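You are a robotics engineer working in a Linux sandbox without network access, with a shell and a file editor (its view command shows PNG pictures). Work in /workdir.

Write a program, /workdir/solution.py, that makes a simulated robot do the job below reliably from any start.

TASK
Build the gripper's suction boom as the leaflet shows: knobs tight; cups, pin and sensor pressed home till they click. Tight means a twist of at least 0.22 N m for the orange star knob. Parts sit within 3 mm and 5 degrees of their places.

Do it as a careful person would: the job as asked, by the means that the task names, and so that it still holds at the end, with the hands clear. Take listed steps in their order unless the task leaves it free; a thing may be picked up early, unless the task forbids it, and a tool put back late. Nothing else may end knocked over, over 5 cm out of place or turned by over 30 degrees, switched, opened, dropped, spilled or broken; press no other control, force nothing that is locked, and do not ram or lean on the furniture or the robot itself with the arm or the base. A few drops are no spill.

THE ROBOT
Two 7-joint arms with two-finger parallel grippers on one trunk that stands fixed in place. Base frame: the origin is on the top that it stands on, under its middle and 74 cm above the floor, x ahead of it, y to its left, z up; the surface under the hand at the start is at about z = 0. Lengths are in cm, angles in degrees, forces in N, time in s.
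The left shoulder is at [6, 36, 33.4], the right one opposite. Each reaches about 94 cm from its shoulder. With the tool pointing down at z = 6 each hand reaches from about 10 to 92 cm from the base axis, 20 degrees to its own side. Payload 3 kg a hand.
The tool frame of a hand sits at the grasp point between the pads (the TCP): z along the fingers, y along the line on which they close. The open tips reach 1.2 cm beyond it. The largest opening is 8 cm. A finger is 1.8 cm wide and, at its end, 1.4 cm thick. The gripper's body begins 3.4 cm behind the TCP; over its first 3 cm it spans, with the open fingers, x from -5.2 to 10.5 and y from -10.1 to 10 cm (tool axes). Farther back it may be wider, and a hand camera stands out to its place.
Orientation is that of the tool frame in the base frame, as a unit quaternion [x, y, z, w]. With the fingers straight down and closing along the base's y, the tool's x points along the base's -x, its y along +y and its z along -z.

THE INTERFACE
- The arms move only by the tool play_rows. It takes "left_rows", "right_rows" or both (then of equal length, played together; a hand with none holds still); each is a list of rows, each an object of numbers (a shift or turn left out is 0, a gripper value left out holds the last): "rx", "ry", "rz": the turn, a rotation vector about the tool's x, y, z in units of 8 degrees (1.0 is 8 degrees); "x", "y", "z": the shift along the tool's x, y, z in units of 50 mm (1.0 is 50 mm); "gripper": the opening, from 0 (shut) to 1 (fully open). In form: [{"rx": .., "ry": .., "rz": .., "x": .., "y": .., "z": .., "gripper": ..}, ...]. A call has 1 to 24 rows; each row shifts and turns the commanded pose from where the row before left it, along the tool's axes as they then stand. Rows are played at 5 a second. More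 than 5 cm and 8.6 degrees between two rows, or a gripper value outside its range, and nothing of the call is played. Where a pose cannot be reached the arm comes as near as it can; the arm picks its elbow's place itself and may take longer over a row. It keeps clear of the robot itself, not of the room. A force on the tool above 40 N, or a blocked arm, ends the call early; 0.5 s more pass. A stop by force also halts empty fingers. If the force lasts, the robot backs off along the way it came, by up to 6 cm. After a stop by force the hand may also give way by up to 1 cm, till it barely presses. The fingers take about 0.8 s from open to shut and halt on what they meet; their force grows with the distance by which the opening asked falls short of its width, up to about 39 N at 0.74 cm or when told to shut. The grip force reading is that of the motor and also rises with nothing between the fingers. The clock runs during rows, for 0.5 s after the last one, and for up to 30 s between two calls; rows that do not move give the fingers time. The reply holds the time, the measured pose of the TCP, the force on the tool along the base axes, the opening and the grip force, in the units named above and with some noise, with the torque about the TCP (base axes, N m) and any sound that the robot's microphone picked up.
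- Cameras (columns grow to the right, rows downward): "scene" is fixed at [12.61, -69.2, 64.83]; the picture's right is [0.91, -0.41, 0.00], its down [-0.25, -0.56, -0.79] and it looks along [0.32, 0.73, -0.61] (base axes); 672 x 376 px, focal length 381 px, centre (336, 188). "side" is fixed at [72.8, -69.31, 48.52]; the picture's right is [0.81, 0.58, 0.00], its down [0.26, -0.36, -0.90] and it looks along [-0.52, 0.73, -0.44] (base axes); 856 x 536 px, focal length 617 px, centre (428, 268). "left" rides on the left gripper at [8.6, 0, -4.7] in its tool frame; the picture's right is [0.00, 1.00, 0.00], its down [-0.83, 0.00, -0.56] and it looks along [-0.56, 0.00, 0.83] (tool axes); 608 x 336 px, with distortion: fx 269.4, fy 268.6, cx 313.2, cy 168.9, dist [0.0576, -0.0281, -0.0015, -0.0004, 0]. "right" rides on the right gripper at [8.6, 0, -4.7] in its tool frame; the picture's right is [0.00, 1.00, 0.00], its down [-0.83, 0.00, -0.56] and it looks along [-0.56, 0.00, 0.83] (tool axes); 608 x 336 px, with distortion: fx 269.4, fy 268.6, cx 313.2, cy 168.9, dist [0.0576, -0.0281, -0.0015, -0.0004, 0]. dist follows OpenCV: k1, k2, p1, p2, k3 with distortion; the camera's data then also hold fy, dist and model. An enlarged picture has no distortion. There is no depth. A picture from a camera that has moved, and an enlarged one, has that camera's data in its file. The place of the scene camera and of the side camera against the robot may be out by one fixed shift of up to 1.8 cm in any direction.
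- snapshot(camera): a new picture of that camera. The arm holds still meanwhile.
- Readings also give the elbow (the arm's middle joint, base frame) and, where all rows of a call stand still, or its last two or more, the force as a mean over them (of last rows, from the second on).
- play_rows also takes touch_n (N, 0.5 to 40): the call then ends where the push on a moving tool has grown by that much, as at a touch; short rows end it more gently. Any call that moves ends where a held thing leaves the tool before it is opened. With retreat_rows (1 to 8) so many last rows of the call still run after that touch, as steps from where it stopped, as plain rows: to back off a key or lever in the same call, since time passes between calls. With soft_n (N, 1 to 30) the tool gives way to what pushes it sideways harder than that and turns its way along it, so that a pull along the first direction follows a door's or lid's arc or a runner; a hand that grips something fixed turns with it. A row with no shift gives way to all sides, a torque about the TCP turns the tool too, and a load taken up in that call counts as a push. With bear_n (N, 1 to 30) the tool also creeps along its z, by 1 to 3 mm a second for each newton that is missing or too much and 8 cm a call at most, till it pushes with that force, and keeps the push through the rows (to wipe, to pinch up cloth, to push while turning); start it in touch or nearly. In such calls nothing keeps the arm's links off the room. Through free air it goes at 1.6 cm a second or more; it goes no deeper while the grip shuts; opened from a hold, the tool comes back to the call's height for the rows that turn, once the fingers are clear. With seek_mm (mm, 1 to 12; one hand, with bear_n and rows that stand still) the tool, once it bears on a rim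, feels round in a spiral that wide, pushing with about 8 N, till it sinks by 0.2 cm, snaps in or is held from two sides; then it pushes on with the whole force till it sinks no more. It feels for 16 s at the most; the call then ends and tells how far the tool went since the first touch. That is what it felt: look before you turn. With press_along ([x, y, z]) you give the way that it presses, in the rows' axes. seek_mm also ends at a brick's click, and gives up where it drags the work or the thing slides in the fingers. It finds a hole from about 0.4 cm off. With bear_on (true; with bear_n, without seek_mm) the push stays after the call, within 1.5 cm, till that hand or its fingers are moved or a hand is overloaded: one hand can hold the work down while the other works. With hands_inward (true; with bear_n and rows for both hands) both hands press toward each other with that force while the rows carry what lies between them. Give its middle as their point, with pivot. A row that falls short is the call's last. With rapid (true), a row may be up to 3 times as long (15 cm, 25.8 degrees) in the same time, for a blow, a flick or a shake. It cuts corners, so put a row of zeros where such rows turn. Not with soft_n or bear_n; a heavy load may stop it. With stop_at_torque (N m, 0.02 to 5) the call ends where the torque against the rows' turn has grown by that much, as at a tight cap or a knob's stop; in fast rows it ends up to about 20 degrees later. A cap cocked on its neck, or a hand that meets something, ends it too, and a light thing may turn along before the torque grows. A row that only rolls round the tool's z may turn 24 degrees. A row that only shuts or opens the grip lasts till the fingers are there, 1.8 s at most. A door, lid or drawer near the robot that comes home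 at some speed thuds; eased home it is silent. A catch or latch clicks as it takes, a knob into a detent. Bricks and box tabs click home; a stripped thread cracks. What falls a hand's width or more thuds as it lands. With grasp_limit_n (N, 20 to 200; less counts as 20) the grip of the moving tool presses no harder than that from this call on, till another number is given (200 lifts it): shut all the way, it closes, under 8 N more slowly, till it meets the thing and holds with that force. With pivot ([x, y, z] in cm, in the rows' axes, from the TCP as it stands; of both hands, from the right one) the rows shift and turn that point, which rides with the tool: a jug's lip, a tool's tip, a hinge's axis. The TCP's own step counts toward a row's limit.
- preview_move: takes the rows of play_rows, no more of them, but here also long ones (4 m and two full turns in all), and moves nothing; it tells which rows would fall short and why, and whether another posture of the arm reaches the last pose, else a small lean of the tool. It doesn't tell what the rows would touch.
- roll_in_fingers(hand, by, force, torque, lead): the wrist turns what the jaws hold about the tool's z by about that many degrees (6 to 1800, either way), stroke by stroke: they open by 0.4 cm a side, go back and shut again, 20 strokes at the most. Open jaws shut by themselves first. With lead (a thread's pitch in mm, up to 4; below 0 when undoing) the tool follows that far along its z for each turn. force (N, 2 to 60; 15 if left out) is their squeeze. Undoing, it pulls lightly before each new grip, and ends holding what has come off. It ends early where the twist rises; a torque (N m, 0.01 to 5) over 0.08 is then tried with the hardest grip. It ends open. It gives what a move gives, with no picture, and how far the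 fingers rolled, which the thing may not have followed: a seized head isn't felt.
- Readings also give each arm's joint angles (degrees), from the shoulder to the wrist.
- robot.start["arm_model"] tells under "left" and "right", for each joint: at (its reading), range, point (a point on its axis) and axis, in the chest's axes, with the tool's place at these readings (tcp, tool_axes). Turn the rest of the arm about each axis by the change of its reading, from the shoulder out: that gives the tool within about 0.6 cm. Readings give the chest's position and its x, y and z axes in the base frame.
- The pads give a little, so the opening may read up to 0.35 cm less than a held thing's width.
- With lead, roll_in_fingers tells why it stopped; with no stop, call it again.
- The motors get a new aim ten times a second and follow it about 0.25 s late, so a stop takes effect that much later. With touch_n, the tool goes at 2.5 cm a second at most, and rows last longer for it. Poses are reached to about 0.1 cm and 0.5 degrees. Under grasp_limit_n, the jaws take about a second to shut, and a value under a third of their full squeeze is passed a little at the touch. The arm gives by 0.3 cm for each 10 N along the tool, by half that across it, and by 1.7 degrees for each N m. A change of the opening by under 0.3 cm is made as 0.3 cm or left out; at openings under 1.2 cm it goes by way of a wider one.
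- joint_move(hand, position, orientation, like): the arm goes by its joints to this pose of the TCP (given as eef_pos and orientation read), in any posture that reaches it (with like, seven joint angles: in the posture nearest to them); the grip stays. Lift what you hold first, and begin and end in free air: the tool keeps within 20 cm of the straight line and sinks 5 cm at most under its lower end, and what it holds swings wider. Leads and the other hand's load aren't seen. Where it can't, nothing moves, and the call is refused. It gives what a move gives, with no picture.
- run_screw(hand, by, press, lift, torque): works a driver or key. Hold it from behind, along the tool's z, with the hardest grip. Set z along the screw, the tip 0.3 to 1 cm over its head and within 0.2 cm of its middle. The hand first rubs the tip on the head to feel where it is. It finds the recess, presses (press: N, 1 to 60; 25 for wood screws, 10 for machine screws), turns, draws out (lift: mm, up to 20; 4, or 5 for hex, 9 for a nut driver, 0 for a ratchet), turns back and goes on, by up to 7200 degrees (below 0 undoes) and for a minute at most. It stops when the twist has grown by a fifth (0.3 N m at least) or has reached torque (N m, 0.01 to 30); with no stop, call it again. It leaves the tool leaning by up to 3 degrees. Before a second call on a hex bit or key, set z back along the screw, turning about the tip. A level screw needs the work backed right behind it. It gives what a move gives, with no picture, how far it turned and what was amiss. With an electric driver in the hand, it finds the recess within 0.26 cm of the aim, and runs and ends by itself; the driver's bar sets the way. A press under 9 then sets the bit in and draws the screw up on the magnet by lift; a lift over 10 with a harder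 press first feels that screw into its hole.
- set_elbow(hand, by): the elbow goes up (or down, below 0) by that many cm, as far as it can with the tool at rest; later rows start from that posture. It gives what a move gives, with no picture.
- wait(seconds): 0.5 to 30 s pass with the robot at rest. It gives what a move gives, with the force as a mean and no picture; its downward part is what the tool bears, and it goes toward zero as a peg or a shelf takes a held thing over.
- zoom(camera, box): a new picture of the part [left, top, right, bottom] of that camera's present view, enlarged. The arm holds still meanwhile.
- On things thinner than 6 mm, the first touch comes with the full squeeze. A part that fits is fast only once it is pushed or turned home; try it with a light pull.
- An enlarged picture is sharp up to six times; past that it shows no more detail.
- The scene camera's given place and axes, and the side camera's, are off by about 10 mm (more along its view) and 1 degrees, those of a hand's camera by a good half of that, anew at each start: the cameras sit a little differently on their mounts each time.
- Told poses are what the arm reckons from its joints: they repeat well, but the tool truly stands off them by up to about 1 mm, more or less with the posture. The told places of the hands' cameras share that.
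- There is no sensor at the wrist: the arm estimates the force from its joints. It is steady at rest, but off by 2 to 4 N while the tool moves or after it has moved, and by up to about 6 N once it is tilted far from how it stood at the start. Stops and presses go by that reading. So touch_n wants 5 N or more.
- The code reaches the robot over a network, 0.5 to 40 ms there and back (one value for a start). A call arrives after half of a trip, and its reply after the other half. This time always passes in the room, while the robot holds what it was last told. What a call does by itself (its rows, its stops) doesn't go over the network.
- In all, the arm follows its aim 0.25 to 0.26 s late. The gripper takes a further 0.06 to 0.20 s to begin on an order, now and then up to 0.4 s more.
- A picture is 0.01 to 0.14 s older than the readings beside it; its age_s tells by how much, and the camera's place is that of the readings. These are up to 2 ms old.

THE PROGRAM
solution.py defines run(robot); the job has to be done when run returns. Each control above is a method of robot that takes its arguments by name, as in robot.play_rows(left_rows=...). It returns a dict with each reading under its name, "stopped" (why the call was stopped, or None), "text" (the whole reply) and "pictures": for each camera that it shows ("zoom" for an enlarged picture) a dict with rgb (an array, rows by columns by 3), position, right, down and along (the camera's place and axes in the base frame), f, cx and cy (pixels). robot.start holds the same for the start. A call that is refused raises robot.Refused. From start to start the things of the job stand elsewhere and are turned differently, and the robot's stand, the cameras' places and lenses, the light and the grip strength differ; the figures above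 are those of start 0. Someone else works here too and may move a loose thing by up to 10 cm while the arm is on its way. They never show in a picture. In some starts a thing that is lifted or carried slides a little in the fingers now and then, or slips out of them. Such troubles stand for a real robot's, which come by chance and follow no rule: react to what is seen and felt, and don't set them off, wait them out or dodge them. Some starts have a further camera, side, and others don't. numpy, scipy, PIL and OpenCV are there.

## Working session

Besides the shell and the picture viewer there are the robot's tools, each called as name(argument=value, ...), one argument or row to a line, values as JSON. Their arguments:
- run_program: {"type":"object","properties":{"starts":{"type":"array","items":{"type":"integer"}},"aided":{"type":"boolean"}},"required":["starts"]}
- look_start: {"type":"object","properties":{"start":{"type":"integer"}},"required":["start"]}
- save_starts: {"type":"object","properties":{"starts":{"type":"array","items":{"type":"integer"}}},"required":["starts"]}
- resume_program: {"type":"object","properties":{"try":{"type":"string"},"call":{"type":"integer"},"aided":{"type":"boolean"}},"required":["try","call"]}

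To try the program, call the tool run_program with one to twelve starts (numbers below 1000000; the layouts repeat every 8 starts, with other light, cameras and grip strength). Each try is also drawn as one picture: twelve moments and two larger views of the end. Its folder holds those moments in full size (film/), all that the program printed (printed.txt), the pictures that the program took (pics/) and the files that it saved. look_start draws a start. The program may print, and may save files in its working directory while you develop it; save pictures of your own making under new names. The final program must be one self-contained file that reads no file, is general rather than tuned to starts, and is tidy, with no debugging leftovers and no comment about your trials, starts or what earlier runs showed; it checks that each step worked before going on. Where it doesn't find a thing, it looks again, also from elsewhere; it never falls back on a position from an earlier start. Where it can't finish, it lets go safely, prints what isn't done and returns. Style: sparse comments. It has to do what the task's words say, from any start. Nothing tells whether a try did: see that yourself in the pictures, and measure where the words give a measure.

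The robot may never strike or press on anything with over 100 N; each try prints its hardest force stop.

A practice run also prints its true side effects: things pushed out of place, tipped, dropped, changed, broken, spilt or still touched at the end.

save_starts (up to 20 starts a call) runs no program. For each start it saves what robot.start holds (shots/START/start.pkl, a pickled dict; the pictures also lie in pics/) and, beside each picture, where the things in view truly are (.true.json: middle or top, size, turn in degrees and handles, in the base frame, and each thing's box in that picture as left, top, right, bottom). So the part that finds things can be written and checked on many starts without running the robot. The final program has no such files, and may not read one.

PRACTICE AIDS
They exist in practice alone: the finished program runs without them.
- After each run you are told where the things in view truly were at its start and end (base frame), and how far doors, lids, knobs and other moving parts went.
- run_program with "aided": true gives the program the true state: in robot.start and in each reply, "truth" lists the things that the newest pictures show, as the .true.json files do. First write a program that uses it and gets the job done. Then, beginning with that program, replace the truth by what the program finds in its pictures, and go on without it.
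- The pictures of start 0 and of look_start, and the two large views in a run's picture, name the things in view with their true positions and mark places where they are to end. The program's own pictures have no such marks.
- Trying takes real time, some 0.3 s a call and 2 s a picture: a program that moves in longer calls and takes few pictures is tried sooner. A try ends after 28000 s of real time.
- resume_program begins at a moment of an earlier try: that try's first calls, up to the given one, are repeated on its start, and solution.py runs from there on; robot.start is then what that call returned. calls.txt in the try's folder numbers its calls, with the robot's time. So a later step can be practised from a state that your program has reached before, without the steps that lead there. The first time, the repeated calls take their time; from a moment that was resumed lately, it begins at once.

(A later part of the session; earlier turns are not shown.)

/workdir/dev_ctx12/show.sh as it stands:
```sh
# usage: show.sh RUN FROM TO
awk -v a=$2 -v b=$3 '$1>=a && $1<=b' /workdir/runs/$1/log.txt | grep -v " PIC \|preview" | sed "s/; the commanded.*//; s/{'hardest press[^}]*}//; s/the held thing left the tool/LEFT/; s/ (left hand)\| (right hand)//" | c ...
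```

```bash
cd /workdir && grep -n "TROUBLE\|force\b" runs/043_start71/log.txt | cut -c1-260 | head -60; cat dev/x10.py
```

```text
168:198 212 TROUBLE the left hand was stopped: the held thing left the tool
234:258 313 TROUBLE something has been moved
672:648 866 TROUBLE row 1 steps farther than a row can; nothing moved
716:685 914 TROUBLE the right hand was stopped: stopped in row 3 (right hand): the held thing left the tool; the commanded pose is now the measured one
753:717 960    r 4  [29.82, 19.35, 11.78] yaw 36 lean 1 F [-3.9, 0.7, 2.3] Tz -0.13 op 2.95 31.3 E [  8 -14  57] sw 15 q3 -27 stopped in row 2 (right hand): the force on the tool passed its limit at 47 N (the readings are from after the stop) 
755:718 961 TROUBLE the right hand was stopped: stopped in row 2 (right hand): the force on the tool passed its limit at 47 N (the readings are from after the stop); the commanded pose is now the measured one
813:880 1032    r 4  [30.16, 19.32, 12.11] yaw 135 lean 0 F [-2.2, -0.1, 2.8] Tz -0.09 op 2.95 32.6 E [ 12 -15  58] sw 5 q3 -10 stopped in row 2 (right hand): the force on the tool passed its limit at 47 N (the readings are from after the stop) 
815:881 1033 TROUBLE the right hand was stopped: stopped in row 2 (right hand): the force on the tool passed its limit at 47 N (the readings are from after the stop); the commanded pose is now the measured one
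877:1018 1116    r 4  [29.89, 19.4, 12.44] yaw -163 lean 0 F [-3.3, 0.8, -0.1] Tz -0.04 op 0.0 22.9 E [ 15 -17  58] sw -1 q3 2 stopped in row 3 (right hand): the force on the tool passed its limit at 44 N (the readings are from after the stop) 
879:1019 1117 TROUBLE the right hand was stopped: stopped in row 3 (right hand): the force on the tool passed its limit at 44 N (the readings are from after the stop); the commanded pose is now the measured one
920:1054 1170 TROUBLE the right hand was stopped: stopped in row 3 (right hand): the held thing left the tool; the commanded pose is now the measured one
957:1085 1214 TROUBLE the right hand was stopped: stopped in row 3 (right hand): the held thing left the tool; the commanded pose is now the measured one
996:1119 1267    r 4  [29.89, 19.31, 12.4] yaw -131 lean 1 F [-2.2, 1.0, -0.2] Tz 0.06 op 0.0 25.6 E [ 14 -17  58] sw -0 q3 0 stopped in row 3 (right hand): the force on the tool passed its limit at 47 N (the readings are from after the stop) 
998:1120 1268 TROUBLE the right hand was stopped: stopped in row 3 (right hand): the force on the tool passed its limit at 47 N (the readings are from after the stop); the commanded pose is now the measured one
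1037:1153 1325 TROUBLE the right hand was stopped: stopped in row 3 (right hand): the held thing left the tool; the commanded pose is now the measured one
1073:1184 1371    r 4  [29.88, 19.52, 11.64] yaw -13 lean 1 F [-2.5, 1.6, 1.9] Tz -0.08 op 2.95 32.0 E [  8 -13  57] sw 16 q3 -28 stopped in row 2 (right hand): the force on the tool passed its limit at 58 N (the readings are from after the stop) 
1075:1185 1372 TROUBLE the right hand was stopped: stopped in row 2 (right hand): the force on the tool passed its limit at 58 N (the readings are from after the stop); the commanded pose is now the measured one
1143:1315 1446    r 4  [30.08, 19.62, 13.13] yaw 173 lean 12 F [-1.1, 4.0, 5.2] Tz -0.08 op 0.0 16.3 E [ 14 -17  59] sw -3 q3 2 stopped in row 2 (right hand): the force on the tool passed its limit at 50 N (the readings are from after the stop) 
1144:1316 1447    r 2  [30.01, 19.62, 12.55] yaw 174 lean 12 F [-4.1, -0.6, 1.2] Tz -0.13 op 0.0 16.3 E [ 14 -17  58] sw -3 q3 2 stopped in row 1 (right hand): the force on the tool passed its limit at 184 N (the readings are from after the stop) 
1145:1316 1447 TROUBLE the right hand was stopped: stopped in row 2 (right hand): the force on the tool passed its limit at 50 N (the readings are from after the stop); the commanded pose is now the measured one
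1180:1348 1504    l 5  [29.96, 19.49, 11.43] yaw -9 lean 12 F [0.0, -0.9, -2.1] Tz 0.12 op 2.95 32.4 E [ 6 32 66] sw -7 q3 32 stopped in row 5 (left hand): the force on the tool passed its limit at 50 N (the readings are from after the stop) 
1182:1349 1505 TROUBLE the left hand was stopped: stopped in row 5 (left hand): the force on the tool passed its limit at 50 N (the readings are from after the stop); the commanded pose is now the measured one
1196:1429 1518    l 0 JM [29.93, 19.48, 11.55] yaw -12 lean 16 F [-1.3, -2.2, -1.6] Tz -0.02 op 2.99 32.2 E [ 9 34 66] sw -1 q3 3 stopped (left hand): the force on the tool passed its limit at 42 N (the readings are from after the stop) 
1200:1504 1521    l 0 JM [29.94, 19.49, 11.55] yaw -12 lean 16 F [-1.0, -1.3, -2.0] Tz 0.12 op 2.99 32.0 E [ 9 34 66] sw -1 q3 3 stopped (left hand): the force on the tool passed its limit at 49 N (the readings are from after the stop) 
1225:1664 1547    l 0 JM [29.95, 19.49, 11.59] yaw -17 lean 17 F [-1.1, -1.1, -0.8] Tz 0.2 op 2.99 32.3 E [ 9 34 66] sw -1 q3 5 stopped (left hand): the force on the tool passed its limit at 50 N (the readings are from after the stop) 
1235:1676 1556 TROUBLE a part could not be put down
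1250:1797 1572    l 0 JM [29.95, 19.46, 11.61] yaw -17 lean 18 F [-1.8, -1.9, -1.2] Tz 0.1 op 2.95 32.0 E [ 9 34 66] sw -1 q3 5 stopped (left hand): the force on the tool passed its limit at 47 N (the readings are from after the stop) 
1292:1903 1631    r 4  [30.01, 19.47, 11.76] yaw -136 lean 23 F [-4.5, 1.3, -0.4] Tz -0.42 op 2.95 32.3 E [ 15 -17  59] sw -4 q3 -3 stopped in row 2 (right hand): the force on the tool passed its limit at 51 N (the readings are from after the stop) 
1294:1904 1632 TROUBLE the right hand was stopped: stopped in row 2 (right hand): the force on the tool passed its limit at 51 N (the readings are from after the stop); the commanded pose is now the measured one
1303:1961 1641    r 0 JM [30.66, 17.2, 12.68] yaw -138 lean 21 F [-6.7, -11.8, 11.2] Tz -0.05 op 0.0 16.5 E [ 15 -19  60] sw -5 q3 2 stopped (right hand): the force on the tool passed its limit at 93 N (the readings are from after the stop) 
1304:1962 1642    r 8 {'touch_n': 15} [30.68, 17.2, 12.69] yaw -138 lean 21 F [-3.5, -1.1, -0.1] Tz -0.17 op 0.0 16.8 E [ 15 -19  60] sw -5 q3 2 stopped in row 1 (right hand): the force on the tool passed its limit at 49 N (the readings are from after the stop
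1336:1990 1696    r 4  [30.14, 19.42, 11.74] yaw 161 lean 24 F [-4.3, -2.8, 8.3] Tz -0.22 op 2.95 32.0 E [ 20 -18  57] sw -6 q3 15 stopped in row 1 (right hand): the force on the tool passed its limit at 48 N (the readings are from after the stop) 
1338:1991 1696 TROUBLE the right hand was stopped: stopped in row 1 (right hand): the force on the tool passed its limit at 48 N (the readings are from after the stop); the commanded pose is now the measured one
1368:2071 1728 TROUBLE a part could not be put down
1398:2143 1759 TROUBLE a part could not be put down

# drop harness: lets go 1..7 s after a lift
class Drop:
    due = None; rng = None; chance = {}; count = 0
_getattr = Spy.__getattr__
def _ga(s, name):
    f = _getattr(s, name)
    if name != 'play_rows': return f
    def g(**k):
        side = 'left' if 'left_rows' in k else 'right'; rows = k[side + '_rows']
        if any(r.get('gripper', 0) > 0 for r in rows): Drop.due = None
        if Drop.due is None or 'touch_n' in k or 'bear_n' in k: return f(**k)
        n = max(0, int(Drop.due / 0.2))
        if n >= len(rows):
            Drop.due -= 0.2 * len(rows) + 0.7; return f(**k)
        Drop.due = None; rows = [dict(r) for r in rows[:n + 1]]
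        rows[-1]['gripper'] = min(1, s.op[side] / 8 + 0.12); Drop.count += 1
        f(**{side + '_rows': rows + [{}]}); r = dict(f(**{side + '_rows': [{'gripper': 0}, {}]}))
        log('FORCED DROP', r[side + '_eef_pos']); r['stopped'] = 'the held thing left the tool'
        return r
    return g
Spy.__getattr__ = _ga
_note = Job.note_hold
def note_hold(self, plan):
    _note(self, plan); SPY[0].op = {plan.hand.side: plan.hand.opening}
    if Drop.rng is None: Drop.rng = np.random.default_rng(int(abs(self.hands[0].told_mount[0, 3] + self.hands[0].mount[0, 3]) * 1e4))
    if Drop.rng.random() < Drop.chance(plan.part.kind): Drop.due = Drop.rng.uniform(0.8, 6.5)
Job.note_hold = note_hold
Drop.chance = staticmethod(lambda kind: 0.16 if Drop.count < 4 else 0)
```

```bash
cd /workdir && sed -n 640,760p runs/043_start71/log.txt | grep -v " PIC \|preview" | cut -c1-210
```

```text
627 836    r 15 {'touch_n': 6.0} [29.91, 19.31, 11.49] yaw -120 lean 0 F [-2.1, 2.0, 1.2] Tz -0.07 op 2.99 31.9 E [ 23 -20  56] sw -22 q3 36 stopped in row 8 (right hand): TOUCH 
627 836 HEIGHT knob 2 0.94
628 838    r 5  [29.92, 19.32, 11.49] yaw -144 lean 0 F [-3.7, 0.7, -0.6] Tz -0.03 op 2.99 32.3 E [ 22 -19  57] sw -19 q3 32  
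629 839    r 6  [29.91, 19.34, 11.95] yaw -144 lean 0 F [-1.6, 0.5, 0.3] Tz -0.1 op 2.99 31.9 E [ 22 -20  57] sw -19 q3 33  
629 839 PULL 0.46
630 840    r 3  [29.91, 19.29, 11.5] yaw -144 lean 0 F [-1.1, -0.4, 0.6] Tz -0.08 op 2.99 32.2 E [ 22 -19  57] sw -19 q3 32  
631 841    r 2  [29.93, 19.32, 11.99] yaw -144 lean 0 F [-1.8, 1.4, 0.3] Tz -0.1 op 2.99 31.8 E [ 22 -20  57] sw -19 q3 33  
632 843    r 4 {'touch_n': 10} [30.0, 19.55, 11.97] yaw -120 lean 0 F [-1.9, 1.6, -2.0] Tz -0.04 op 2.99 31.9 E [ 23 -20  56] sw -22 q3 37  
633 845    r 15 {'touch_n': 6.0} [30.04, 19.54, 11.46] yaw -120 lean 0 F [-1.6, 1.4, 0.5] Tz -0.04 op 2.99 32.0 E [ 23 -20  56] sw -22 q3 37 stopped in row 8 (right hand): TOUCH 
633 845 HEIGHT knob 3 0.91
634 846    r 5  [30.07, 19.58, 11.47] yaw -144 lean 0 F [-2.6, 0.3, 2.0] Tz -0.05 op 2.99 32.1 E [ 22 -19  56] sw -20 q3 33  
635 848    r 6  [30.03, 19.55, 11.94] yaw -144 lean 0 F [-2.4, 0.3, 0.8] Tz -0.11 op 2.99 32.0 E [ 22 -20  57] sw -19 q3 33  
635 848 PULL 0.47
636 849    r 3  [30.06, 19.53, 11.46] yaw -144 lean 0 F [-3.8, -0.3, 0.3] Tz -0.03 op 2.99 32.0 E [ 22 -19  56] sw -19 q3 33  
637 850    r 2  [30.02, 19.54, 11.95] yaw -144 lean 0 F [-2.8, -0.4, -1.5] Tz -0.18 op 2.99 32.2 E [ 22 -20  57] sw -19 q3 34  
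638 852    r 5  [29.88, 19.43, 13.57] yaw -120 lean 0 F [-3.2, 2.0, 1.6] Tz -0.17 op 2.99 32.1 E [ 23 -21  57] sw -22 q3 39  
639 852 HOLD knob [ 0.15  0.94 57.3 ] [-0.03  0.03 -0.04] [-5.   10.82 -0.  ] [ 0.44  0.98 58.5 ]
639 852     truth err [-0.08 -0.15  0.02] yaw -1.6 tilt 12 vs 0.1
639 852 SLID
639 852     truth err [-0.02  0.1   0.01] yaw -2.1 tilt 12 vs 11.9
640 854    r 4 {'touch_n': 10} [29.77, 19.39, 11.98] yaw -119 lean 12 F [-0.8, -0.5, -0.3] Tz -0.03 op 2.99 32.1 E [ 23 -18  54] sw -23 q3 36  
641 857    r 15 {'touch_n': 6.0} [29.76, 19.45, 11.32] yaw -119 lean 12 F [-2.1, -1.3, 0.4] Tz -0.06 op 2.99 31.5 E [ 23 -18  54] sw -23 q3 36 stopped in row 10 (right hand): TOUCH 
641 857 HEIGHT knob 4 0.73
642 858    r 5  [29.94, 19.54, 11.31] yaw -144 lean 12 F [2.8, 4.1, 0.4] Tz -0.08 op 2.99 31.7 E [ 23 -18  54] sw -22 q3 34  
643 860    r 6  [29.94, 19.53, 11.31] yaw -144 lean 12 F [4.9, 9.7, -12.1] Tz -0.13 op 2.99 31.6 E [ 23 -18  54] sw -22 q3 34  
643 860 PULL 0.0
644 861    r 3  [29.95, 19.52, 11.31] yaw -144 lean 12 F [2.7, 3.9, 0.1] Tz -0.11 op 3.02 31.7 E [ 23 -18  54] sw -22 q3 34  
645 863    r 3  [29.95, 19.52, 11.3] yaw -144 lean 12 F [-1.7, 0.5, 1.4] Tz -0.11 op 4.21 0.0 E [ 23 -18  54] sw -22 q3 34  
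646 863 REFUSED play_rows row 1 steps farther than a row can; nothing moved
647 864    r 3  [29.95, 19.52, 11.3] yaw -144 lean 12 F [-1.7, 0.5, 1.4] Tz -0.11 op 4.21 0.0 E [ 23 -18  54] sw -22 q3 34  
648 866    r 6  [29.76, 19.4, 16.31] yaw -144 lean 12 F [-0.9, -1.2, -1.4] Tz -0.21 op 4.21 0.0 E [ 22 -19  56] sw -20 q3 37  
648 866 TROUBLE row 1 steps farther than a row can; nothing moved
649 867    r 0 JM [29.72, 19.44, 16.29] yaw -144 lean 12 F [-2.4, 0.7, 0.2] Tz -0.16 op 4.21 0.1 E [ 21 -19  57] sw -16 q3 30  
650 868    r 0 JM [29.75, 19.44, 16.26] yaw -144 lean 12 F [-1.6, -0.6, 1.0] Tz -0.18 op 4.21 0.1 E [ 19 -18  57] sw -11 q3 22  
651 869    r 0 JM [29.78, 19.45, 16.3] yaw -144 lean 12 F [-1.5, -0.5, 1.0] Tz -0.05 op 4.21 0.1 E [ 17 -17  58] sw -6 q3 13  
652 870    r 0 JM [29.81, 19.47, 16.3] yaw -144 lean 12 F [-1.1, -1.0, 0.6] Tz -0.17 op 4.21 0.0 E [ 16 -17  58] sw -4 q3 8  
653 871    r 0 JM [29.76, 19.47, 16.35] yaw -144 lean 12 F [-2.1, -0.1, 1.1] Tz -0.16 op 4.21 0.2 E [ 14 -16  58] sw 3 q3 -6  
653 871 SWING 5 [  34.   33.   37.  104.  -20.   63. -136.] [  69.   27.   -3.  104.    2.   60. -151.]
655 872    r 4  [29.82, 19.41, 23.98] yaw -144 lean 12 F [-2.6, 0.1, 0.3] Tz -0.2 op 4.21 0.0 E [ 13 -18  60] sw 2 q3 -5  
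657 878    r 24  [33.34, 19.3, 20.48] yaw 61 lean 26 F [-2.5, 0.3, 2.1] Tz -0.19 op 4.21 0.0 E [ 14 -14  56] sw 12 q3 -22  
658 880    r 12  [34.79, 19.16, 19.05] yaw 0 lean 34 F [-3.3, 2.4, -0.6] Tz -0.04 op 4.21 0.0 E [ 15 -13  54] sw 17 q3 -28  
659 880 LEADS knob [(0.54, [29.6, 19.9, 8.4], 58), (0.53, [30.0, 19.5, 9.5], 0), (0.43, [29.8, 19.5, 8.2], 0)]
661 884    r 4  [31.45, 19.55, 21.31] yaw 0 lean 20 F [-2.9, -0.4, 1.1] Tz -0.27 op 4.21 0.0 E [ 11 -15  58] sw 15 q3 -32  
664 889    r 24  [28.59, 20.07, 21.35] yaw 135 lean 10 F [-5.1, 1.6, -1.6] Tz -0.17 op 4.21 0.0 E [  9 -19  61] sw 6 q3 -22  
665 892    r 10  [27.59, 20.18, 21.32] yaw 180 lean 20 F [-2.6, 1.0, 0.2] Tz -0.19 op 4.21 0.1 E [  9 -20  62] sw 4 q3 -18  
666 892 RECOGNISE knob [30.01 19.47 10.25] [96.45  0.  ] [ 0.44  1.   32.4 ]
666 892     truth err [ 0.01 -0.03  0.14] yaw 0.5 tilt 0 vs 0.0
666 892 ENTER knob [30.01 19.47 10.25] Step(kind='knob', stud=1, place=(0, 0, 3)) False
669 901    r 3  [29.9, 19.75, 21.09] yaw 180 lean 20 F [-3.1, 1.1, -0.9] Tz -0.09 op 4.21 0.0 E [  9 -19  61] sw 5 q3 -21  
670 901 EXAMINE arm [29.97 19.46  5.2  -0.36  0.  ] -> [29.98 19.48  5.2  -0.39  0.  ] [ 0.4   0.93 63.18]
670 901     truth err [-0.02 -0.04 -0.05] yaw -0.4 tilt 0 vs 0.0
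672 902    r 3  [28.06, 19.78, 23.03] yaw -180 lean 20 F [-2.8, 1.4, -0.6] Tz -0.28 op 4.21 0.1 E [  8 -21  62] sw 4 q3 -20  
674 902 EXAMINE knob [30.01 19.47  8.94 96.45  0.  ] -> [30.   19.45  8.94 96.4   0.  ] [ 0.58  1.   16.05]
674 902     truth err [ 0.   -0.05  0.14] yaw 0.4 tilt 0 vs 0.0
675 902 PLAN knob right mount 1.57 [  0.     2.3    2.97  60.     0.     0.   120.     0.4 ] mount 0 lean 0 0 [0. 0. 1.] [ 29.98  19.48   8.2  179.61   0.  ]
677 905    r 6  [30.0, 19.48, 17.25] yaw 157 lean 0 F [-3.3, 0.6, 0.2] Tz -0.13 op 4.21 0.1 E [ 11 -18  60] sw 6 q3 -15  
678 905 LAST [ 0.1  -0.04] [ 0.57  1.   16.8 ]
678 905     truth err [ 0.11 -0.09  0.14] yaw 0.2 tilt 0 vs 0.0
679 906    r 1  [30.15, 19.42, 17.25] yaw 157 lean 0 F [-3.3, 1.0, 1.4] Tz -0.02 op 4.21 0.0 E [ 11 -17  60] sw 6 q3 -15  
680 909    r 13 {'touch_n': 8} [30.14, 19.41, 11.21] yaw 157 lean 0 F [-1.8, 1.3, 0.8] Tz -0.04 op 4.21 0.1 E [ 12 -15  57] sw 8 q3 -14  
681 910    r 2  [30.12, 19.41, 11.24] yaw 157 lean 0 F [-1.8, 1.2, 0.7] Tz -0.04 op 4.21 0.1 E [ 12 -15  57] sw 8 q3 -14  
682 912    r 3 {'grasp_limit_n': 200} [30.13, 19.43, 11.24] yaw 157 lean 0 F [-1.2, 2.1, 0.9] Tz 0.01 op 2.95 32.4 E [ 12 -15  57] sw 8 q3 -14  
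683 912     truth err [ 0.11 -0.09  0.14] yaw 0.8 tilt 0 vs 0.0
683 912 NOTE knob [ 0.09 -0.03  0.  ] [ 0.31  0.97 14.55]
683 912     truth err [ 0.2  -0.12  0.14] yaw -1.2 tilt 0 vs 0.0
684 913    r 5  [30.11, 19.41, 11.29] yaw 157 lean 0 F [5.5, 18.2, -31.3] Tz -0.02 op 2.95 32.1 E [ 12 -15  57] sw 8 q3 -14  
685 914    r 4  [30.07, 19.36, 16.18] yaw 157 lean 0 F [-4.1, 0.7, -0.4] Tz -0.22 op 0.0 23.9 E [ 11 -17  60] sw 6 q3 -15 stopped in row 3 (right hand): the held thing left the tool 
685 914 TROUBLE the right hand was stopped: stopped in row 3 (right hand): the held thing left the tool; the commanded pose is now the measured one
686 915    r 3  [30.07, 19.36, 16.17] yaw 157 lean 0 F [-3.4, 1.6, -0.6] Tz -0.22 op 0.0 23.6 E [ 11 -17  60] sw 6 q3 -15  
688 917    r 4  [30.05, 19.34, 24.01] yaw 157 lean 0 F [-3.6, -0.7, -1.2] Tz -0.08 op 0.0 24.3 E [ 11 -21  62] sw 4 q3 -15  
690 922    r 24  [34.36, 19.11, 19.73] yaw 20 lean 29 F [-2.2, 3.2, 0.3] Tz 0.0 op 0.0 23.8 E [ 15 -14  56] sw 15 q3 -25  
691 924    r 6  [35.06, 19.01, 19.03] yaw -0 lean 34 F [-3.7, 0.2, 0.7] Tz -0.09 op 0.0 24.0 E [ 16 -13  54] sw 17 q3 -28  
692 924 LEADS knob [(0.54, [30.0, 19.5, 9.5], 0), (0.54, [30.3, 19.8, 8.4], 58), (0.45, [30.1, 19.4, 8.2], 0)]
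694 927    r 3  [34.98, 19.21, 21.58] yaw 0 lean 34 F [-3.2, 2.0, 0.1] Tz -0.01 op 0.0 24.0 E [ 16 -14  55] sw 16 q3 -28  
697 932    r 24  [30.67, 18.14, 22.46] yaw 105 lean 5 F [-2.5, 2.1, -0.3] Tz -0.08 op 0.0 23.8 E [ 10 -19  61] sw 7 q3 -23  
698 932 RECOGNISE knob [30.   19.46 10.21] [-23.37   0.  ] [ 0.5   1.   26.55]
698 932     truth err [ 0.   -0.04  0.1 ] yaw 0.6 tilt 0 vs 0.0
698 932 ENTER knob [30.   19.46 10.21] Step(kind='knob', stud=1, place=(0, 0, 3)) False
701 946    r 24  [36.61, 17.86, 20.2] yaw -15 lean 34 F [-3.7, 1.6, -1.3] Tz -0.05 op 0.0 24.2 E [ 15 -15  56] sw 16 q3 -29  
702 946 EXAMINE arm [29.98 19.48  5.2  -0.39  0.  ] -> [29.99 19.48  5.2  -0.43  0.  ] [ 0.42  0.93 53.04]
702 946     truth err [-0.01 -0.04 -0.05] yaw -0.4 tilt 0 vs 0.0
704 947    r 4  [35.03, 19.13, 22.15] yaw 0 lean 34 F [-1.8, -0.8, -2.1] Tz -0.26 op 0.0 24.3 E [ 15 -14  55] sw 16 q3 -29  
706 947 EXAMINE knob [ 30.    19.46   8.9  -23.37   0.  ] -> [ 30.03  19.48   8.9  -23.36   0.  ] [ 0.56  1.   10.95]
706 947     truth err [ 0.03 -0.02  0.1 ] yaw 0.6 tilt 0 vs 0.0
707 947 PLAN knob right mount 1.66 [  0.     2.3    2.97  60.     0.     0.   120.     0.4 ] mount 0 lean 0 0 [0. 0. 1.] [ 29.99  19.48   8.2  179.57   0.  ]
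709 952    r 14  [30.0, 19.47, 17.2] yaw 37 lean 0 F [-3.1, -0.4, 0.5] Tz -0.05 op 4.14 0.0 E [  8 -16  59] sw 13 q3 -30  
710 952 LAST [-0.08 -0.06] [ 0.56  1.   16.8 ]
710 952     truth err [-0.05 -0.08  0.1 ] yaw 0.4 tilt 0 vs 0.0
711 953    r 1  [29.93, 19.44, 17.17] yaw 36 lean 0 F [-3.5, -0.2, 0.5] Tz -0.14 op 4.14 0.0 E [  8 -16  59] sw 13 q3 -30  
712 956    r 12 {'touch_n': 8} [29.97, 19.4, 11.22] yaw 36 lean 0 F [-3.8, 1.8, 1.9] Tz 0.0 op 4.14 0.0 E [  8 -13  57] sw 16 q3 -27  
713 956    r 2  [29.97, 19.4, 11.24] yaw 36 lean 0 F [-3.8, 1.8, 1.9] Tz -0.01 op 4.14 0.1 E [  8 -13  57] sw 16 q3 -27  
714 958    r 3 {'grasp_limit_n': 200} [29.96, 19.41, 11.24] yaw 36 lean 0 F [-4.0, 2.3, 2.1] Tz -0.01 op 2.95 32.2 E [  8 -13  57] sw 16 q3 -27  
715 958     truth err [-0.05 -0.08  0.1 ] yaw 0.3 tilt 0 vs 0.0
715 958 NOTE knob [-0.03 -0.03  0.  ] [ 0.31  0.65 14.55]
715 958     truth err [-0.08 -0.11  0.1 ] yaw 2.6 tilt 0 vs 0.0
716 960    r 5  [29.93, 19.39, 11.32] yaw 36 lean 0 F [1.9, 15.1, -28.1] Tz 0.07 op 2.95 32.1 E [  8 -13  57] sw 16 q3 -27  
717 960    r 4  [29.82, 19.35, 11.78] yaw 36 lean 1 F [-3.9, 0.7, 2.3] Tz -0.13 op 2.95 31.3 E [  8 -14  57] sw 15 q3 -27 stopped in row 2 (right hand): the force on the tool passed its limit at 47 N (the readi
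718 961    r 2  [29.82, 19.35, 11.78] yaw 36 lean 1 F [-4.4, 2.8, -7.7] Tz -0.19 op 2.95 32.0 E [  9 -14  57] sw 15 q3 -27  
718 961 TROUBLE the right hand was stopped: stopped in row 2 (right hand): the force on the tool passed its limit at 47 N (the readings are from after the stop); the commanded pose is now the measured one
719 962    r 3  [29.83, 19.35, 11.78] yaw 36 lean 1 F [-4.7, 2.3, -8.4] Tz -0.19 op 2.95 32.1 E [  9 -14  57] sw 15 q3 -27  
720 964    r 8 {'touch_n': 15} [29.81, 19.31, 11.96] yaw 36 lean 0 F [-7.3, -2.7, 2.3] Tz -0.13 op 2.95 31.9 E [  9 -14  57] sw 15 q3 -27 stopped in row 3 (right hand): TOUCH 
722 965    r 3 {'touch_n': 15} [29.8, 19.3, 11.97] yaw 36 lean 0 F [-7.3, -0.4, -1.4] Tz -0.27 op 2.95 32.0 E [  9 -14  57] sw 15 q3 -27 stopped in row 1 (right hand): TOUCH 
723 966    r 2  [29.81, 19.3, 11.97] yaw 36 lean 1 F [-10.0, -2.8, -0.5] Tz -0.24 op 2.95 31.7 E [  9 -14  57] sw 15 q3 -27  
724 967    r 3  [29.81, 19.3, 11.97] yaw 36 lean 0 F [-10.3, -3.4, 0.1] Tz -0.25 op 2.95 32.0 E [  9 -14  57] sw 15 q3 -27  
```

```bash
cd /workdir && sed -n 590,640p runs/043_start71/log.txt | grep -v " PIC \|preview" | cut -c1-190
```

```text
587 778    l 24  [36.51, 33.81, 58.26] yaw -14 lean 1 F [-0.2, -0.5, -0.7] Tz 0.03 op 4.97 0.2 E [-8 34 63] sw -6 q3 5  
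588 779    l 4  [36.2, 35.88, 62.02] yaw 0 lean 0 F [-0.4, 0.9, -0.7] Tz -0.02 op 4.97 0.1 E [-7 33 63] sw -6 q3 5  
591 785    r 24  [41.56, 9.12, 26.23] yaw -14 lean 29 F [-3.6, -0.3, -1.7] Tz -0.19 op 2.59 0.1 E [ 18 -25  62] sw -0 q3 4  
592 786    r 6  [36.63, 17.87, 20.26] yaw -15 lean 34 F [-2.8, -0.1, -0.8] Tz -0.15 op 2.59 0.1 E [ 20 -19  57] sw -1 q3 5  
593 786 EXAMINE arm [29.98 19.48  5.2  -0.01  0.  ] -> [29.97 19.46  5.2  -0.36  0.  ] [ 0.41  1.   57.72]
593 786     truth err [-0.03 -0.06 -0.05] yaw -0.4 tilt 0 vs 0.0
595 792    r 24  [39.0, 11.11, 15.6] yaw 96 lean 12 F [-3.0, -0.7, 0.3] Tz 0.1 op 2.59 0.1 E [ 17 -21  60] sw -4 q3 7  
596 795    r 14  [39.84, 7.71, 13.26] yaw 150 lean 34 F [-1.1, 0.5, 1.6] Tz -0.14 op 2.59 0.0 E [ 16 -20  60] sw -4 q3 3  
598 795 EXAMINE knob [ 43.98   4.99   0.   -30.     0.  ] -> [ 43.92   4.91   0.   -30.37   0.  ] [ 0.69  1.   10.95]
598 795     truth err [-0.08 -0.09  0.  ] yaw -0.4 tilt 0 vs 0.0
599 795 PLAN knob right mount 1.61 [  0.     2.3    2.97 180.     0.     0.   120.     0.4 ] mount 0 lean 0 0 [0. 0. 1.] [29.97 19.46  8.2  59.64  0.  ]
601 798    r 10  [43.91, 4.89, 8.34] yaw 150 lean 0 F [-2.9, 1.3, 0.1] Tz -0.1 op 4.18 0.0 E [ 23 -24  58] sw -9 q3 17  
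602 798 LAST [ 0.04 -0.01] [ 0.64  1.   16.95]
602 798     truth err [-0.04 -0.09  0.  ] yaw -0.3 tilt 0 vs 0.0
603 800    r 1  [43.91, 4.89, 8.35] yaw 150 lean 0 F [-2.9, 1.3, 0.1] Tz -0.11 op 4.18 0.0 E [ 23 -24  58] sw -9 q3 17  
604 803    r 13 {'touch_n': 8} [44.02, 4.94, 2.34] yaw 150 lean 0 F [-3.7, -0.2, -0.2] Tz -0.11 op 4.18 0.3 E [ 26 -21  55] sw -10 q3 13  
605 804    r 2  [44.01, 4.94, 2.35] yaw 150 lean 0 F [-3.8, -0.2, -0.2] Tz -0.12 op 4.18 0.1 E [ 26 -21  55] sw -10 q3 13  
606 805    r 3 {'grasp_limit_n': 200} [44.01, 4.94, 2.35] yaw 150 lean 0 F [-3.7, -0.2, -0.2] Tz -0.11 op 2.99 32.7 E [ 26 -21  55] sw -10 q3 13  
607 805     truth err [-0.05 -0.09  0.  ] yaw -0.2 tilt 0 vs 0.0
607 805 NOTE knob [ 0.08 -0.    0.  ] [ 0.42  0.95 15.3 ]
607 805     truth err [ 0.03 -0.1   0.  ] yaw -0.6 tilt 0 vs 0.0
608 807    r 5  [43.94, 4.94, 3.84] yaw 150 lean 0 F [-3.8, -0.1, -0.2] Tz -0.16 op 2.99 32.8 E [ 25 -22  56] sw -10 q3 14  
609 808    r 4  [43.98, 4.92, 8.29] yaw 150 lean 0 F [-2.9, 0.1, 0.1] Tz -0.1 op 2.99 32.1 E [ 23 -24  58] sw -9 q3 17  
611 813    r 19  [29.94, 19.41, 13.54] yaw -120 lean 0 F [-3.0, -0.2, 1.4] Tz -0.06 op 2.99 32.5 E [ 22 -20  57] sw -20 q3 36  
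612 814    r 3  [29.95, 19.41, 13.55] yaw -120 lean 0 F [-3.0, -0.2, 1.4] Tz -0.06 op 2.99 31.6 E [ 22 -20  57] sw -20 q3 36  
613 814 HOLD knob [ 0.59  1.   59.7 ] [-0.02 -0.    0.01] [-0.19 -1.    0.  ] [ 0.6   1.   59.55]
613 814     truth err [-0.01  0.03  0.  ] yaw -0.5 tilt 0 vs 0.2
614 816    r 4 {'touch_n': 10} [29.92, 19.43, 11.97] yaw -120 lean 0 F [-5.0, -0.4, -0.6] Tz -0.03 op 2.99 31.8 E [ 22 -20  57] sw -20 q3 35  
615 819    r 15 {'touch_n': 6.0} [29.96, 19.43, 11.28] yaw -120 lean 0 F [-3.4, 0.0, -0.9] Tz -0.12 op 2.99 31.8 E [ 23 -20  56] sw -21 q3 35 stopped in row 11 (right hand): TOUCH 
615 819 HEIGHT knob 0 0.73
616 820    r 5  [29.94, 19.44, 11.27] yaw -144 lean 0 F [-3.8, 1.2, 0.3] Tz -0.06 op 2.99 31.8 E [ 22 -19  56] sw -18 q3 31  
617 822    r 6  [29.96, 19.46, 11.73] yaw -144 lean 0 F [-2.7, 1.0, -0.7] Tz -0.11 op 2.99 32.5 E [ 22 -19  57] sw -18 q3 31  
617 822 PULL 0.46
618 823    r 3  [29.94, 19.43, 11.32] yaw -144 lean 0 F [-3.0, 0.8, 0.6] Tz -0.07 op 2.99 31.6 E [ 22 -19  56] sw -18 q3 31  
619 824    r 3  [29.91, 19.47, 11.96] yaw -144 lean 0 F [-2.6, 1.1, -1.6] Tz -0.18 op 2.99 32.1 E [ 22 -19  57] sw -18 q3 32  
620 825    r 3 {'touch_n': 10} [29.87, 19.5, 11.93] yaw -121 lean 0 F [-3.4, 1.2, -0.4] Tz 0.0 op 2.99 31.6 E [ 23 -20  56] sw -21 q3 36  
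621 828    r 15 {'touch_n': 6.0} [29.91, 19.54, 11.39] yaw -120 lean 0 F [-2.1, 1.3, 0.8] Tz -0.17 op 2.99 32.3 E [ 23 -20  56] sw -21 q3 36 stopped in row 9 (right hand): TOUCH 
621 828 HEIGHT knob 1 0.84
622 829    r 5  [29.93, 19.51, 11.38] yaw -144 lean 0 F [-2.4, 0.3, 0.0] Tz 0.01 op 2.99 31.6 E [ 22 -19  56] sw -18 q3 32  
623 831    r 6  [29.91, 19.5, 11.9] yaw -144 lean 0 F [-2.1, -1.6, 0.1] Tz -0.14 op 2.99 32.3 E [ 22 -19  57] sw -18 q3 32  
623 831 PULL 0.52
624 832    r 3  [29.91, 19.5, 11.41] yaw -144 lean 0 F [-1.6, -1.4, 2.3] Tz 0.04 op 2.99 32.3 E [ 22 -19  56] sw -18 q3 32  
625 833    r 2  [29.9, 19.47, 11.93] yaw -144 lean 0 F [-0.8, -1.3, 0.4] Tz -0.11 op 2.99 32.1 E [ 22 -19  57] sw -18 q3 32  
626 834    r 3 {'touch_n': 10} [29.89, 19.28, 11.94] yaw -120 lean 0 F [-2.1, 2.3, -0.1] Tz -0.13 op 2.99 32.4 E [ 23 -20  56] sw -21 q3 37  
627 836    r 15 {'touch_n': 6.0} [29.91, 19.31, 11.49] yaw -120 lean 0 F [-2.1, 2.0, 1.2] Tz -0.07 op 2.99 31.9 E [ 23 -20  56] sw -22 q3 36 stopped in row 8 (right hand): TOUCH 
```

```bash
cd /workdir && grep -n "TROUBLE\|passed its limit\|SLID\|PULL\|TIGHT\|FORCED" runs/043_start76/log.txt | sed 's/stopped in row//; s/the commanded.*//' | cut -c1-170 | head -60
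```

```text
155:148 223 FORCED DROP [18.06, -6.06, 5.3]
156:148 223 TROUBLE the right hand was stopped: the held thing left the tool
278:253 378 FORCED DROP [34.81, 41.9, 9.16]
279:253 378 TROUBLE the left hand was stopped: the held thing left the tool
382:337 486 FORCED DROP [22.01, 49.6, 11.01]
383:337 486 TROUBLE the left hand was stopped: the held thing left the tool
549:472 688 PULL 0.0
642:549 857 TIGHT 1896.0 0.3500000000000001
677:578 900 FORCED DROP [46.93, 31.53, 13.48]
678:578 900 TROUBLE the left hand was stopped: the held thing left the tool
831:710 1130 TROUBLE no hand can get at the pin
987:917 1408 TROUBLE the left hand was stopped:  4 (left hand): the held thing left the tool; 
1037:959 1471 PULL 0.48
1045:965 1479 PULL 0.48
1053:971 1488 PULL 0.43
1061:977 1497 PULL 0.43
1068:981 1501 SLID
1075:985 1509 PULL 0.52
1083:991 1518 PULL 0.46
1091:997 1527 PULL 0.48
1099:1003 1536 PULL 0.47
1106:1007 1540 SLID
1109:1009 1545    l 15 {'touch_n': 6.0} [30.0, 13.46, 11.14] yaw 0 lean 16 F [-2.1, 0.0, 3.6] Tz -0.06 op 2.96 36.1 E [10 31 65] sw -2 q3 20  11 (left hand): the force on
1113:1011 1548 PULL 0.01
1119:1016 1554 TROUBLE row 1 steps farther than a row can; nothing moved
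1159:1050 1592    l 4  [30.02, 13.58, 12.5] yaw -84 lean 0 F [0.0, -1.6, -0.8] Tz -0.03 op 0.0 26.2 E [ 9 35 66] sw 2 q3 -12  2 (left hand): the force on the tool passed 
1161:1051 1593 TROUBLE the left hand was stopped:  2 (left hand): the force on the tool passed its limit at 53 N (the readings are from after the stop); 
1201:1086 1642 TROUBLE the right hand was stopped:  3 (right hand): the held thing left the tool; 
1239:1118 1689 TROUBLE the right hand was stopped:  3 (right hand): the held thing left the tool; 
1277:1152 1741    l 5  [30.14, 13.56, 11.66] yaw -145 lean 0 F [-3.8, 1.4, 10.3] Tz -0.24 op 2.96 35.9 E [ 9 34 66] sw 0 q3 -2  5 (left hand): the force on the tool passe
1279:1153 1742 TROUBLE the left hand was stopped:  5 (left hand): the force on the tool passed its limit at 42 N (the readings are from after the stop); 
1325:1263 1792 TROUBLE the left hand was stopped:  3 (left hand): the held thing left the tool; 
1363:1297 1839    r 4  [29.75, 13.31, 12.23] yaw 35 lean 1 F [-1.2, -0.4, 3.5] Tz -0.18 op 2.92 36.0 E [ 18 -21  60] sw -9 q3 22  2 (right hand): the force on the tool pa
1365:1298 1840 TROUBLE the right hand was stopped:  2 (right hand): the force on the tool passed its limit at 73 N (the readings are from after the stop); 
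1397:1411 1854    r 0 JM [29.93, 13.43, 12.3] yaw 34 lean 1 F [0.1, -0.8, 2.1] Tz -0.1 op 2.92 36.1 E [ 18 -21  60] sw -9 q3 22 stopped (right hand): the force on the too
1454:1473 1946    r 4  [30.13, 13.31, 12.15] yaw 116 lean 0 F [0.5, -1.7, 3.4] Tz -0.07 op 2.92 36.2 E [ 17 -21  60] sw -7 q3 19  2 (right hand): the force on the tool pa
1456:1474 1946 TROUBLE the right hand was stopped:  2 (right hand): the force on the tool passed its limit at 44 N (the readings are from after the stop); 
1486:1512 1977 TROUBLE a part could not be put down
1528:1550 2031 TROUBLE the left hand was stopped:  3 (left hand): the held thing left the tool; 
1568:1584 2068    l 5  [30.04, 13.53, 11.47] yaw -124 lean 0 F [-3.4, 2.1, 7.4] Tz -0.08 op 2.96 36.1 E [10 35 66] sw 3 q3 -19  5 (left hand): the force on the tool passe
1570:1585 2069 TROUBLE the left hand was stopped:  5 (left hand): the force on the tool passed its limit at 42 N (the readings are from after the stop); 
1579:1668 2078    l 0 JM [29.72, 12.97, 11.76] yaw -120 lean 0 F [-1.8, -3.3, 0.2] Tz -0.2 op 2.96 36.1 E [10 35 66] sw 3 q3 -18 stopped (left hand): the force on the too
1628:1783 2144 TROUBLE the right hand was stopped:  3 (right hand): the held thing left the tool; 
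```

```bash
cd /workdir && sed -n 995,1120p runs/043_start76/log.txt | grep -v " PIC \|preview" | sed 's/E \[[^]]*\] sw [-0-9]* q3 [-0-9]*//; s/stopped in row/row/; s/(left hand)//' | cut -c1-170 | grep -v "  l [23]  \|l 6  \|l 5  " | head -90
```

```text
928 1423    l 22  [54.55, 49.01, 13.79] yaw -30 lean 5 F [-1.0, -0.9, 0.8] Tz -0.1 op 0.0 18.8   
929 1423 RECOGNISE knob [56.17 48.1   1.25] [29.41  0.  ] [ 0.61  1.   26.55]
929 1423     truth err [ 0.07 -0.   -0.06] yaw -0.6 tilt 0 vs 0.0
929 1423 ENTER knob [56.17 48.1   1.25] None False
932 1434    l 24  [29.94, 9.03, 26.06] yaw -90 lean 34 F [-0.7, 0.4, -0.9] Tz -0.34 op 0.0 19.4   
933 1435    l 4  [29.97, 9.07, 20.08] yaw -90 lean 34 F [-1.5, 0.4, -0.2] Tz -0.32 op 0.0 19.5   
934 1435 EXAMINE block [29.98 13.49  5.2   0.19  0.  ] -> [29.96 13.48  5.2   0.18  0.  ] [ 0.57  0.99 63.51]
934 1435     truth err [-0.04 -0.02 -0.  ] yaw 0.2 tilt 0 vs 0.0
936 1441    l 24  [47.97, 51.66, 12.89] yaw -30 lean 34 F [0.0, -2.7, 1.8] Tz -0.34 op 0.0 19.2   
939 1442 EXAMINE knob [ 44.15  53.87  -0.06 -89.31   0.  ] -> [ 44.13  53.87  -0.06 -88.94   0.  ] [ 0.56  1.   10.95]
939 1442     truth err [ 0.03 -0.03 -0.06] yaw 0.1 tilt 0 vs 0.0
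940 1442 PLAN knob left mount 0.21 [  0.     2.3    2.97  60.     0.     0.   180.     0.  ] mount 0 lean 0 0 [0. 0. 1.] [ 29.96  13.48   8.2  -59.82   0.  ]
942 1445    l 10  [44.18, 53.93, 8.25] yaw -29 lean 0 F [-0.4, -0.2, 0.6] Tz -0.04 op 4.17 0.1   
943 1445 LAST [0.04 0.01] [ 0.53  1.   16.65]
943 1445     truth err [ 0.07 -0.02 -0.06] yaw -0.4 tilt 0 vs 0.0
944 1446    l 1  [44.19, 53.93, 8.25] yaw -29 lean 0 F [-0.9, 0.0, 0.0] Tz -0.05 op 4.17 0.0   
945 1450    l 13 {'touch_n': 8} [44.13, 53.89, 2.26] yaw -29 lean 0 F [-1.0, 0.0, 2.0] Tz 0.0 op 4.17 0.1   
947 1452    l 3 {'grasp_limit_n': 200} [44.14, 53.88, 2.28] yaw -30 lean 0 F [-0.9, -0.4, 1.5] Tz -0.06 op 2.96 36.2   
948 1452     truth err [ 0.05 -0.03 -0.06] yaw -0.4 tilt 0 vs 0.0
948 1452 NOTE knob [ 0.03 -0.01  0.  ] [ 0.38  1.   17.55]
948 1452     truth err [ 0.08 -0.04 -0.06] yaw -0.3 tilt 0 vs 0.0
950 1455    l 4  [44.11, 53.84, 8.28] yaw -30 lean 0 F [-0.8, -0.9, -0.9] Tz -0.29 op 2.96 36.3   
952 1460    l 24  [29.91, 13.49, 13.53] yaw -0 lean 0 F [-0.8, -0.2, -0.2] Tz -0.2 op 2.96 35.4   
955 1462 HOLD knob [ 0.53  0.99 59.55] [ 0.01 -0.   -0.  ] [ 0.04 -0.33 -0.  ] [ 0.53  0.99 60.  ]
955 1462     truth err [ 0.05 -0.01 -0.03] yaw -0.6 tilt 0 vs 0.1
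956 1465    l 4 {'touch_n': 10} [29.89, 13.44, 11.95] yaw -0 lean 0 F [0.2, -0.1, 0.9] Tz -0.02 op 2.96 36.4   
957 1467    l 15 {'touch_n': 6.0} [29.93, 13.45, 11.36] yaw -0 lean 0 F [-0.1, -1.0, 1.4] Tz -0.13 op 2.96 36.1  row 9 : TOUCH 
957 1467 HEIGHT knob 0 0.82
959 1471 PULL 0.48
962 1474    l 3 {'touch_n': 10} [29.85, 13.56, 11.92] yaw -0 lean 0 F [-0.6, -0.8, -0.4] Tz -0.11 op 2.96 35.8   
963 1476    l 15 {'touch_n': 6.0} [29.86, 13.55, 11.34] yaw -0 lean 0 F [-1.6, 0.0, 4.5] Tz -0.13 op 2.96 36.7  row 8 : TOUCH 
963 1476 HEIGHT knob 1 0.8
965 1479 PULL 0.48
968 1483    l 4 {'touch_n': 10} [29.92, 13.32, 11.89] yaw -1 lean 0 F [-1.2, -0.4, 1.5] Tz -0.17 op 2.96 36.4   
969 1485    l 15 {'touch_n': 6.0} [29.91, 13.31, 11.34] yaw -0 lean 0 F [-1.0, 1.0, -1.0] Tz -0.08 op 2.96 35.8  row 9 : TOUCH 
969 1485 HEIGHT knob 2 0.8
971 1488 PULL 0.43
974 1492    l 3 {'touch_n': 10} [30.01, 13.61, 11.92] yaw -0 lean 0 F [-0.7, 0.4, 0.6] Tz -0.2 op 2.96 36.1   
975 1494    l 15 {'touch_n': 6.0} [29.98, 13.6, 11.35] yaw -0 lean 0 F [-0.9, -0.5, 0.6] Tz -0.1 op 2.96 35.6  row 8 : TOUCH 
975 1494 HEIGHT knob 3 0.81
977 1497 PULL 0.43
981 1501 HOLD knob [ 0.23  0.99 59.25] [-0.15  0.    0.03] [ -0.32 -10.18   0.  ] [ 0.48  0.99 57.45]
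981 1501     truth err [ 0.01 -0.01 -0.03] yaw 0.1 tilt 10 vs 0.3
981 1501 SLID
981 1501     truth err [ 0.06 -0.01  0.02] yaw -0.3 tilt 10 vs 9.9
982 1503    l 4 {'touch_n': 10} [30.0, 13.47, 11.89] yaw -0 lean 10 F [0.0, -3.4, 1.1] Tz -0.11 op 2.96 35.7   
983 1505    l 15 {'touch_n': 6.0} [30.0, 13.47, 11.26] yaw -0 lean 10 F [-1.4, -1.0, 0.4] Tz -0.12 op 3.0 36.0  row 9 : TOUCH 
983 1505 HEIGHT knob 4 0.77
985 1509 PULL 0.52
988 1512    l 3 {'touch_n': 10} [30.17, 13.44, 11.87] yaw -0 lean 10 F [0.8, -0.6, 0.6] Tz -0.1 op 3.0 36.0   
989 1515    l 15 {'touch_n': 6.0} [30.17, 13.36, 11.18] yaw -0 lean 10 F [0.3, -0.6, 1.2] Tz -0.05 op 3.0 36.4  row 10 : TOUCH 
989 1515 HEIGHT knob 5 0.69
991 1518 PULL 0.46
994 1521    l 3 {'touch_n': 10} [30.02, 13.66, 11.85] yaw -0 lean 10 F [-0.1, -0.9, 1.2] Tz -0.15 op 3.0 35.9   
995 1524    l 15 {'touch_n': 6.0} [30.06, 13.65, 11.16] yaw -0 lean 10 F [-1.3, -2.0, 1.0] Tz -0.09 op 3.0 36.0  row 10 : TOUCH 
995 1524 HEIGHT knob 6 0.67
997 1527 PULL 0.48
1000 1531    l 4 {'touch_n': 10} [29.92, 13.31, 11.85] yaw -0 lean 10 F [-0.7, 0.4, 1.7] Tz -0.2 op 3.0 35.6   
1001 1533    l 15 {'touch_n': 6.0} [29.92, 13.34, 11.15] yaw -0 lean 10 F [-0.5, -1.0, 1.1] Tz -0.18 op 3.0 35.9  row 10 : TOUCH 
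1001 1533 HEIGHT knob 7 0.66
1003 1536 PULL 0.47
1007 1540 HOLD knob [ 0.14  0.98 57.75] [ 0.21 -0.02 -0.1 ] [ 1.21 -5.51 -0.  ] [ 0.31  1.   57.  ]
1007 1540     truth err [-0.15 -0.03 -0.21] yaw 0.1 tilt 12 vs 0.0
1007 1540 SLID
1007 1540     truth err [ 0.17 -0.03 -0.31] yaw 0.0 tilt 12 vs 5.6
1008 1542    l 3 {'touch_n': 10} [30.05, 13.53, 11.99] yaw 0 lean 16 F [0.8, -0.6, 0.9] Tz -0.12 op 3.0 35.6   
1009 1545    l 15 {'touch_n': 6.0} [30.0, 13.46, 11.14] yaw 0 lean 16 F [-2.1, 0.0, 3.6] Tz -0.06 op 2.96 36.1  row 11 : the force on the tool passed its limit at 40 N (t
1009 1545 HEIGHT knob 8 0.53
1011 1548 PULL 0.01
1014 1551 REFUSED play_rows row 1 steps farther than a row can; nothing moved
1016 1554 TROUBLE row 1 steps farther than a row can; nothing moved
1018 1555    l 4  [30.02, 13.43, 23.98] yaw -24 lean 16 F [-0.4, -1.3, 0.0] Tz -0.31 op 4.17 0.0   
```

```bash
cd /workdir && for r in 038 039 040 041 042 043; do grep -h "HEIGHT knob" runs/${r}_start*/log.txt | awk '{print $5}' ; done | sort -n | uniq -c; for r in 036 037 038 039 040 041 042 043; do for d in runs/${r}_start*; do n=$(grep -c "HEIGHT knob [1-9]" $d/log.txt); [ $n -gt 0 ] && echo $d $n; done; done
```

```text
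    144 0
     13 1
      6 2
      2 3
      2 4
      1 5
      1 6
      1 7
      1 8
runs/037_start29 1
runs/039_start49 1
runs/039_start51 1
runs/040_start45 1
runs/040_start46 1
runs/040_start55 1
runs/041_start61 2
runs/041_start66 3
runs/043_start69 2
runs/043_start70 2
runs/043_start71 4
runs/043_start76 8
runs/043_start78 1grep: runs/038_start*/log.txt: No such file or directory
grep: runs/038_start41/log.txt: No such file or directory
bash: [: -gt: unary operator expected
```

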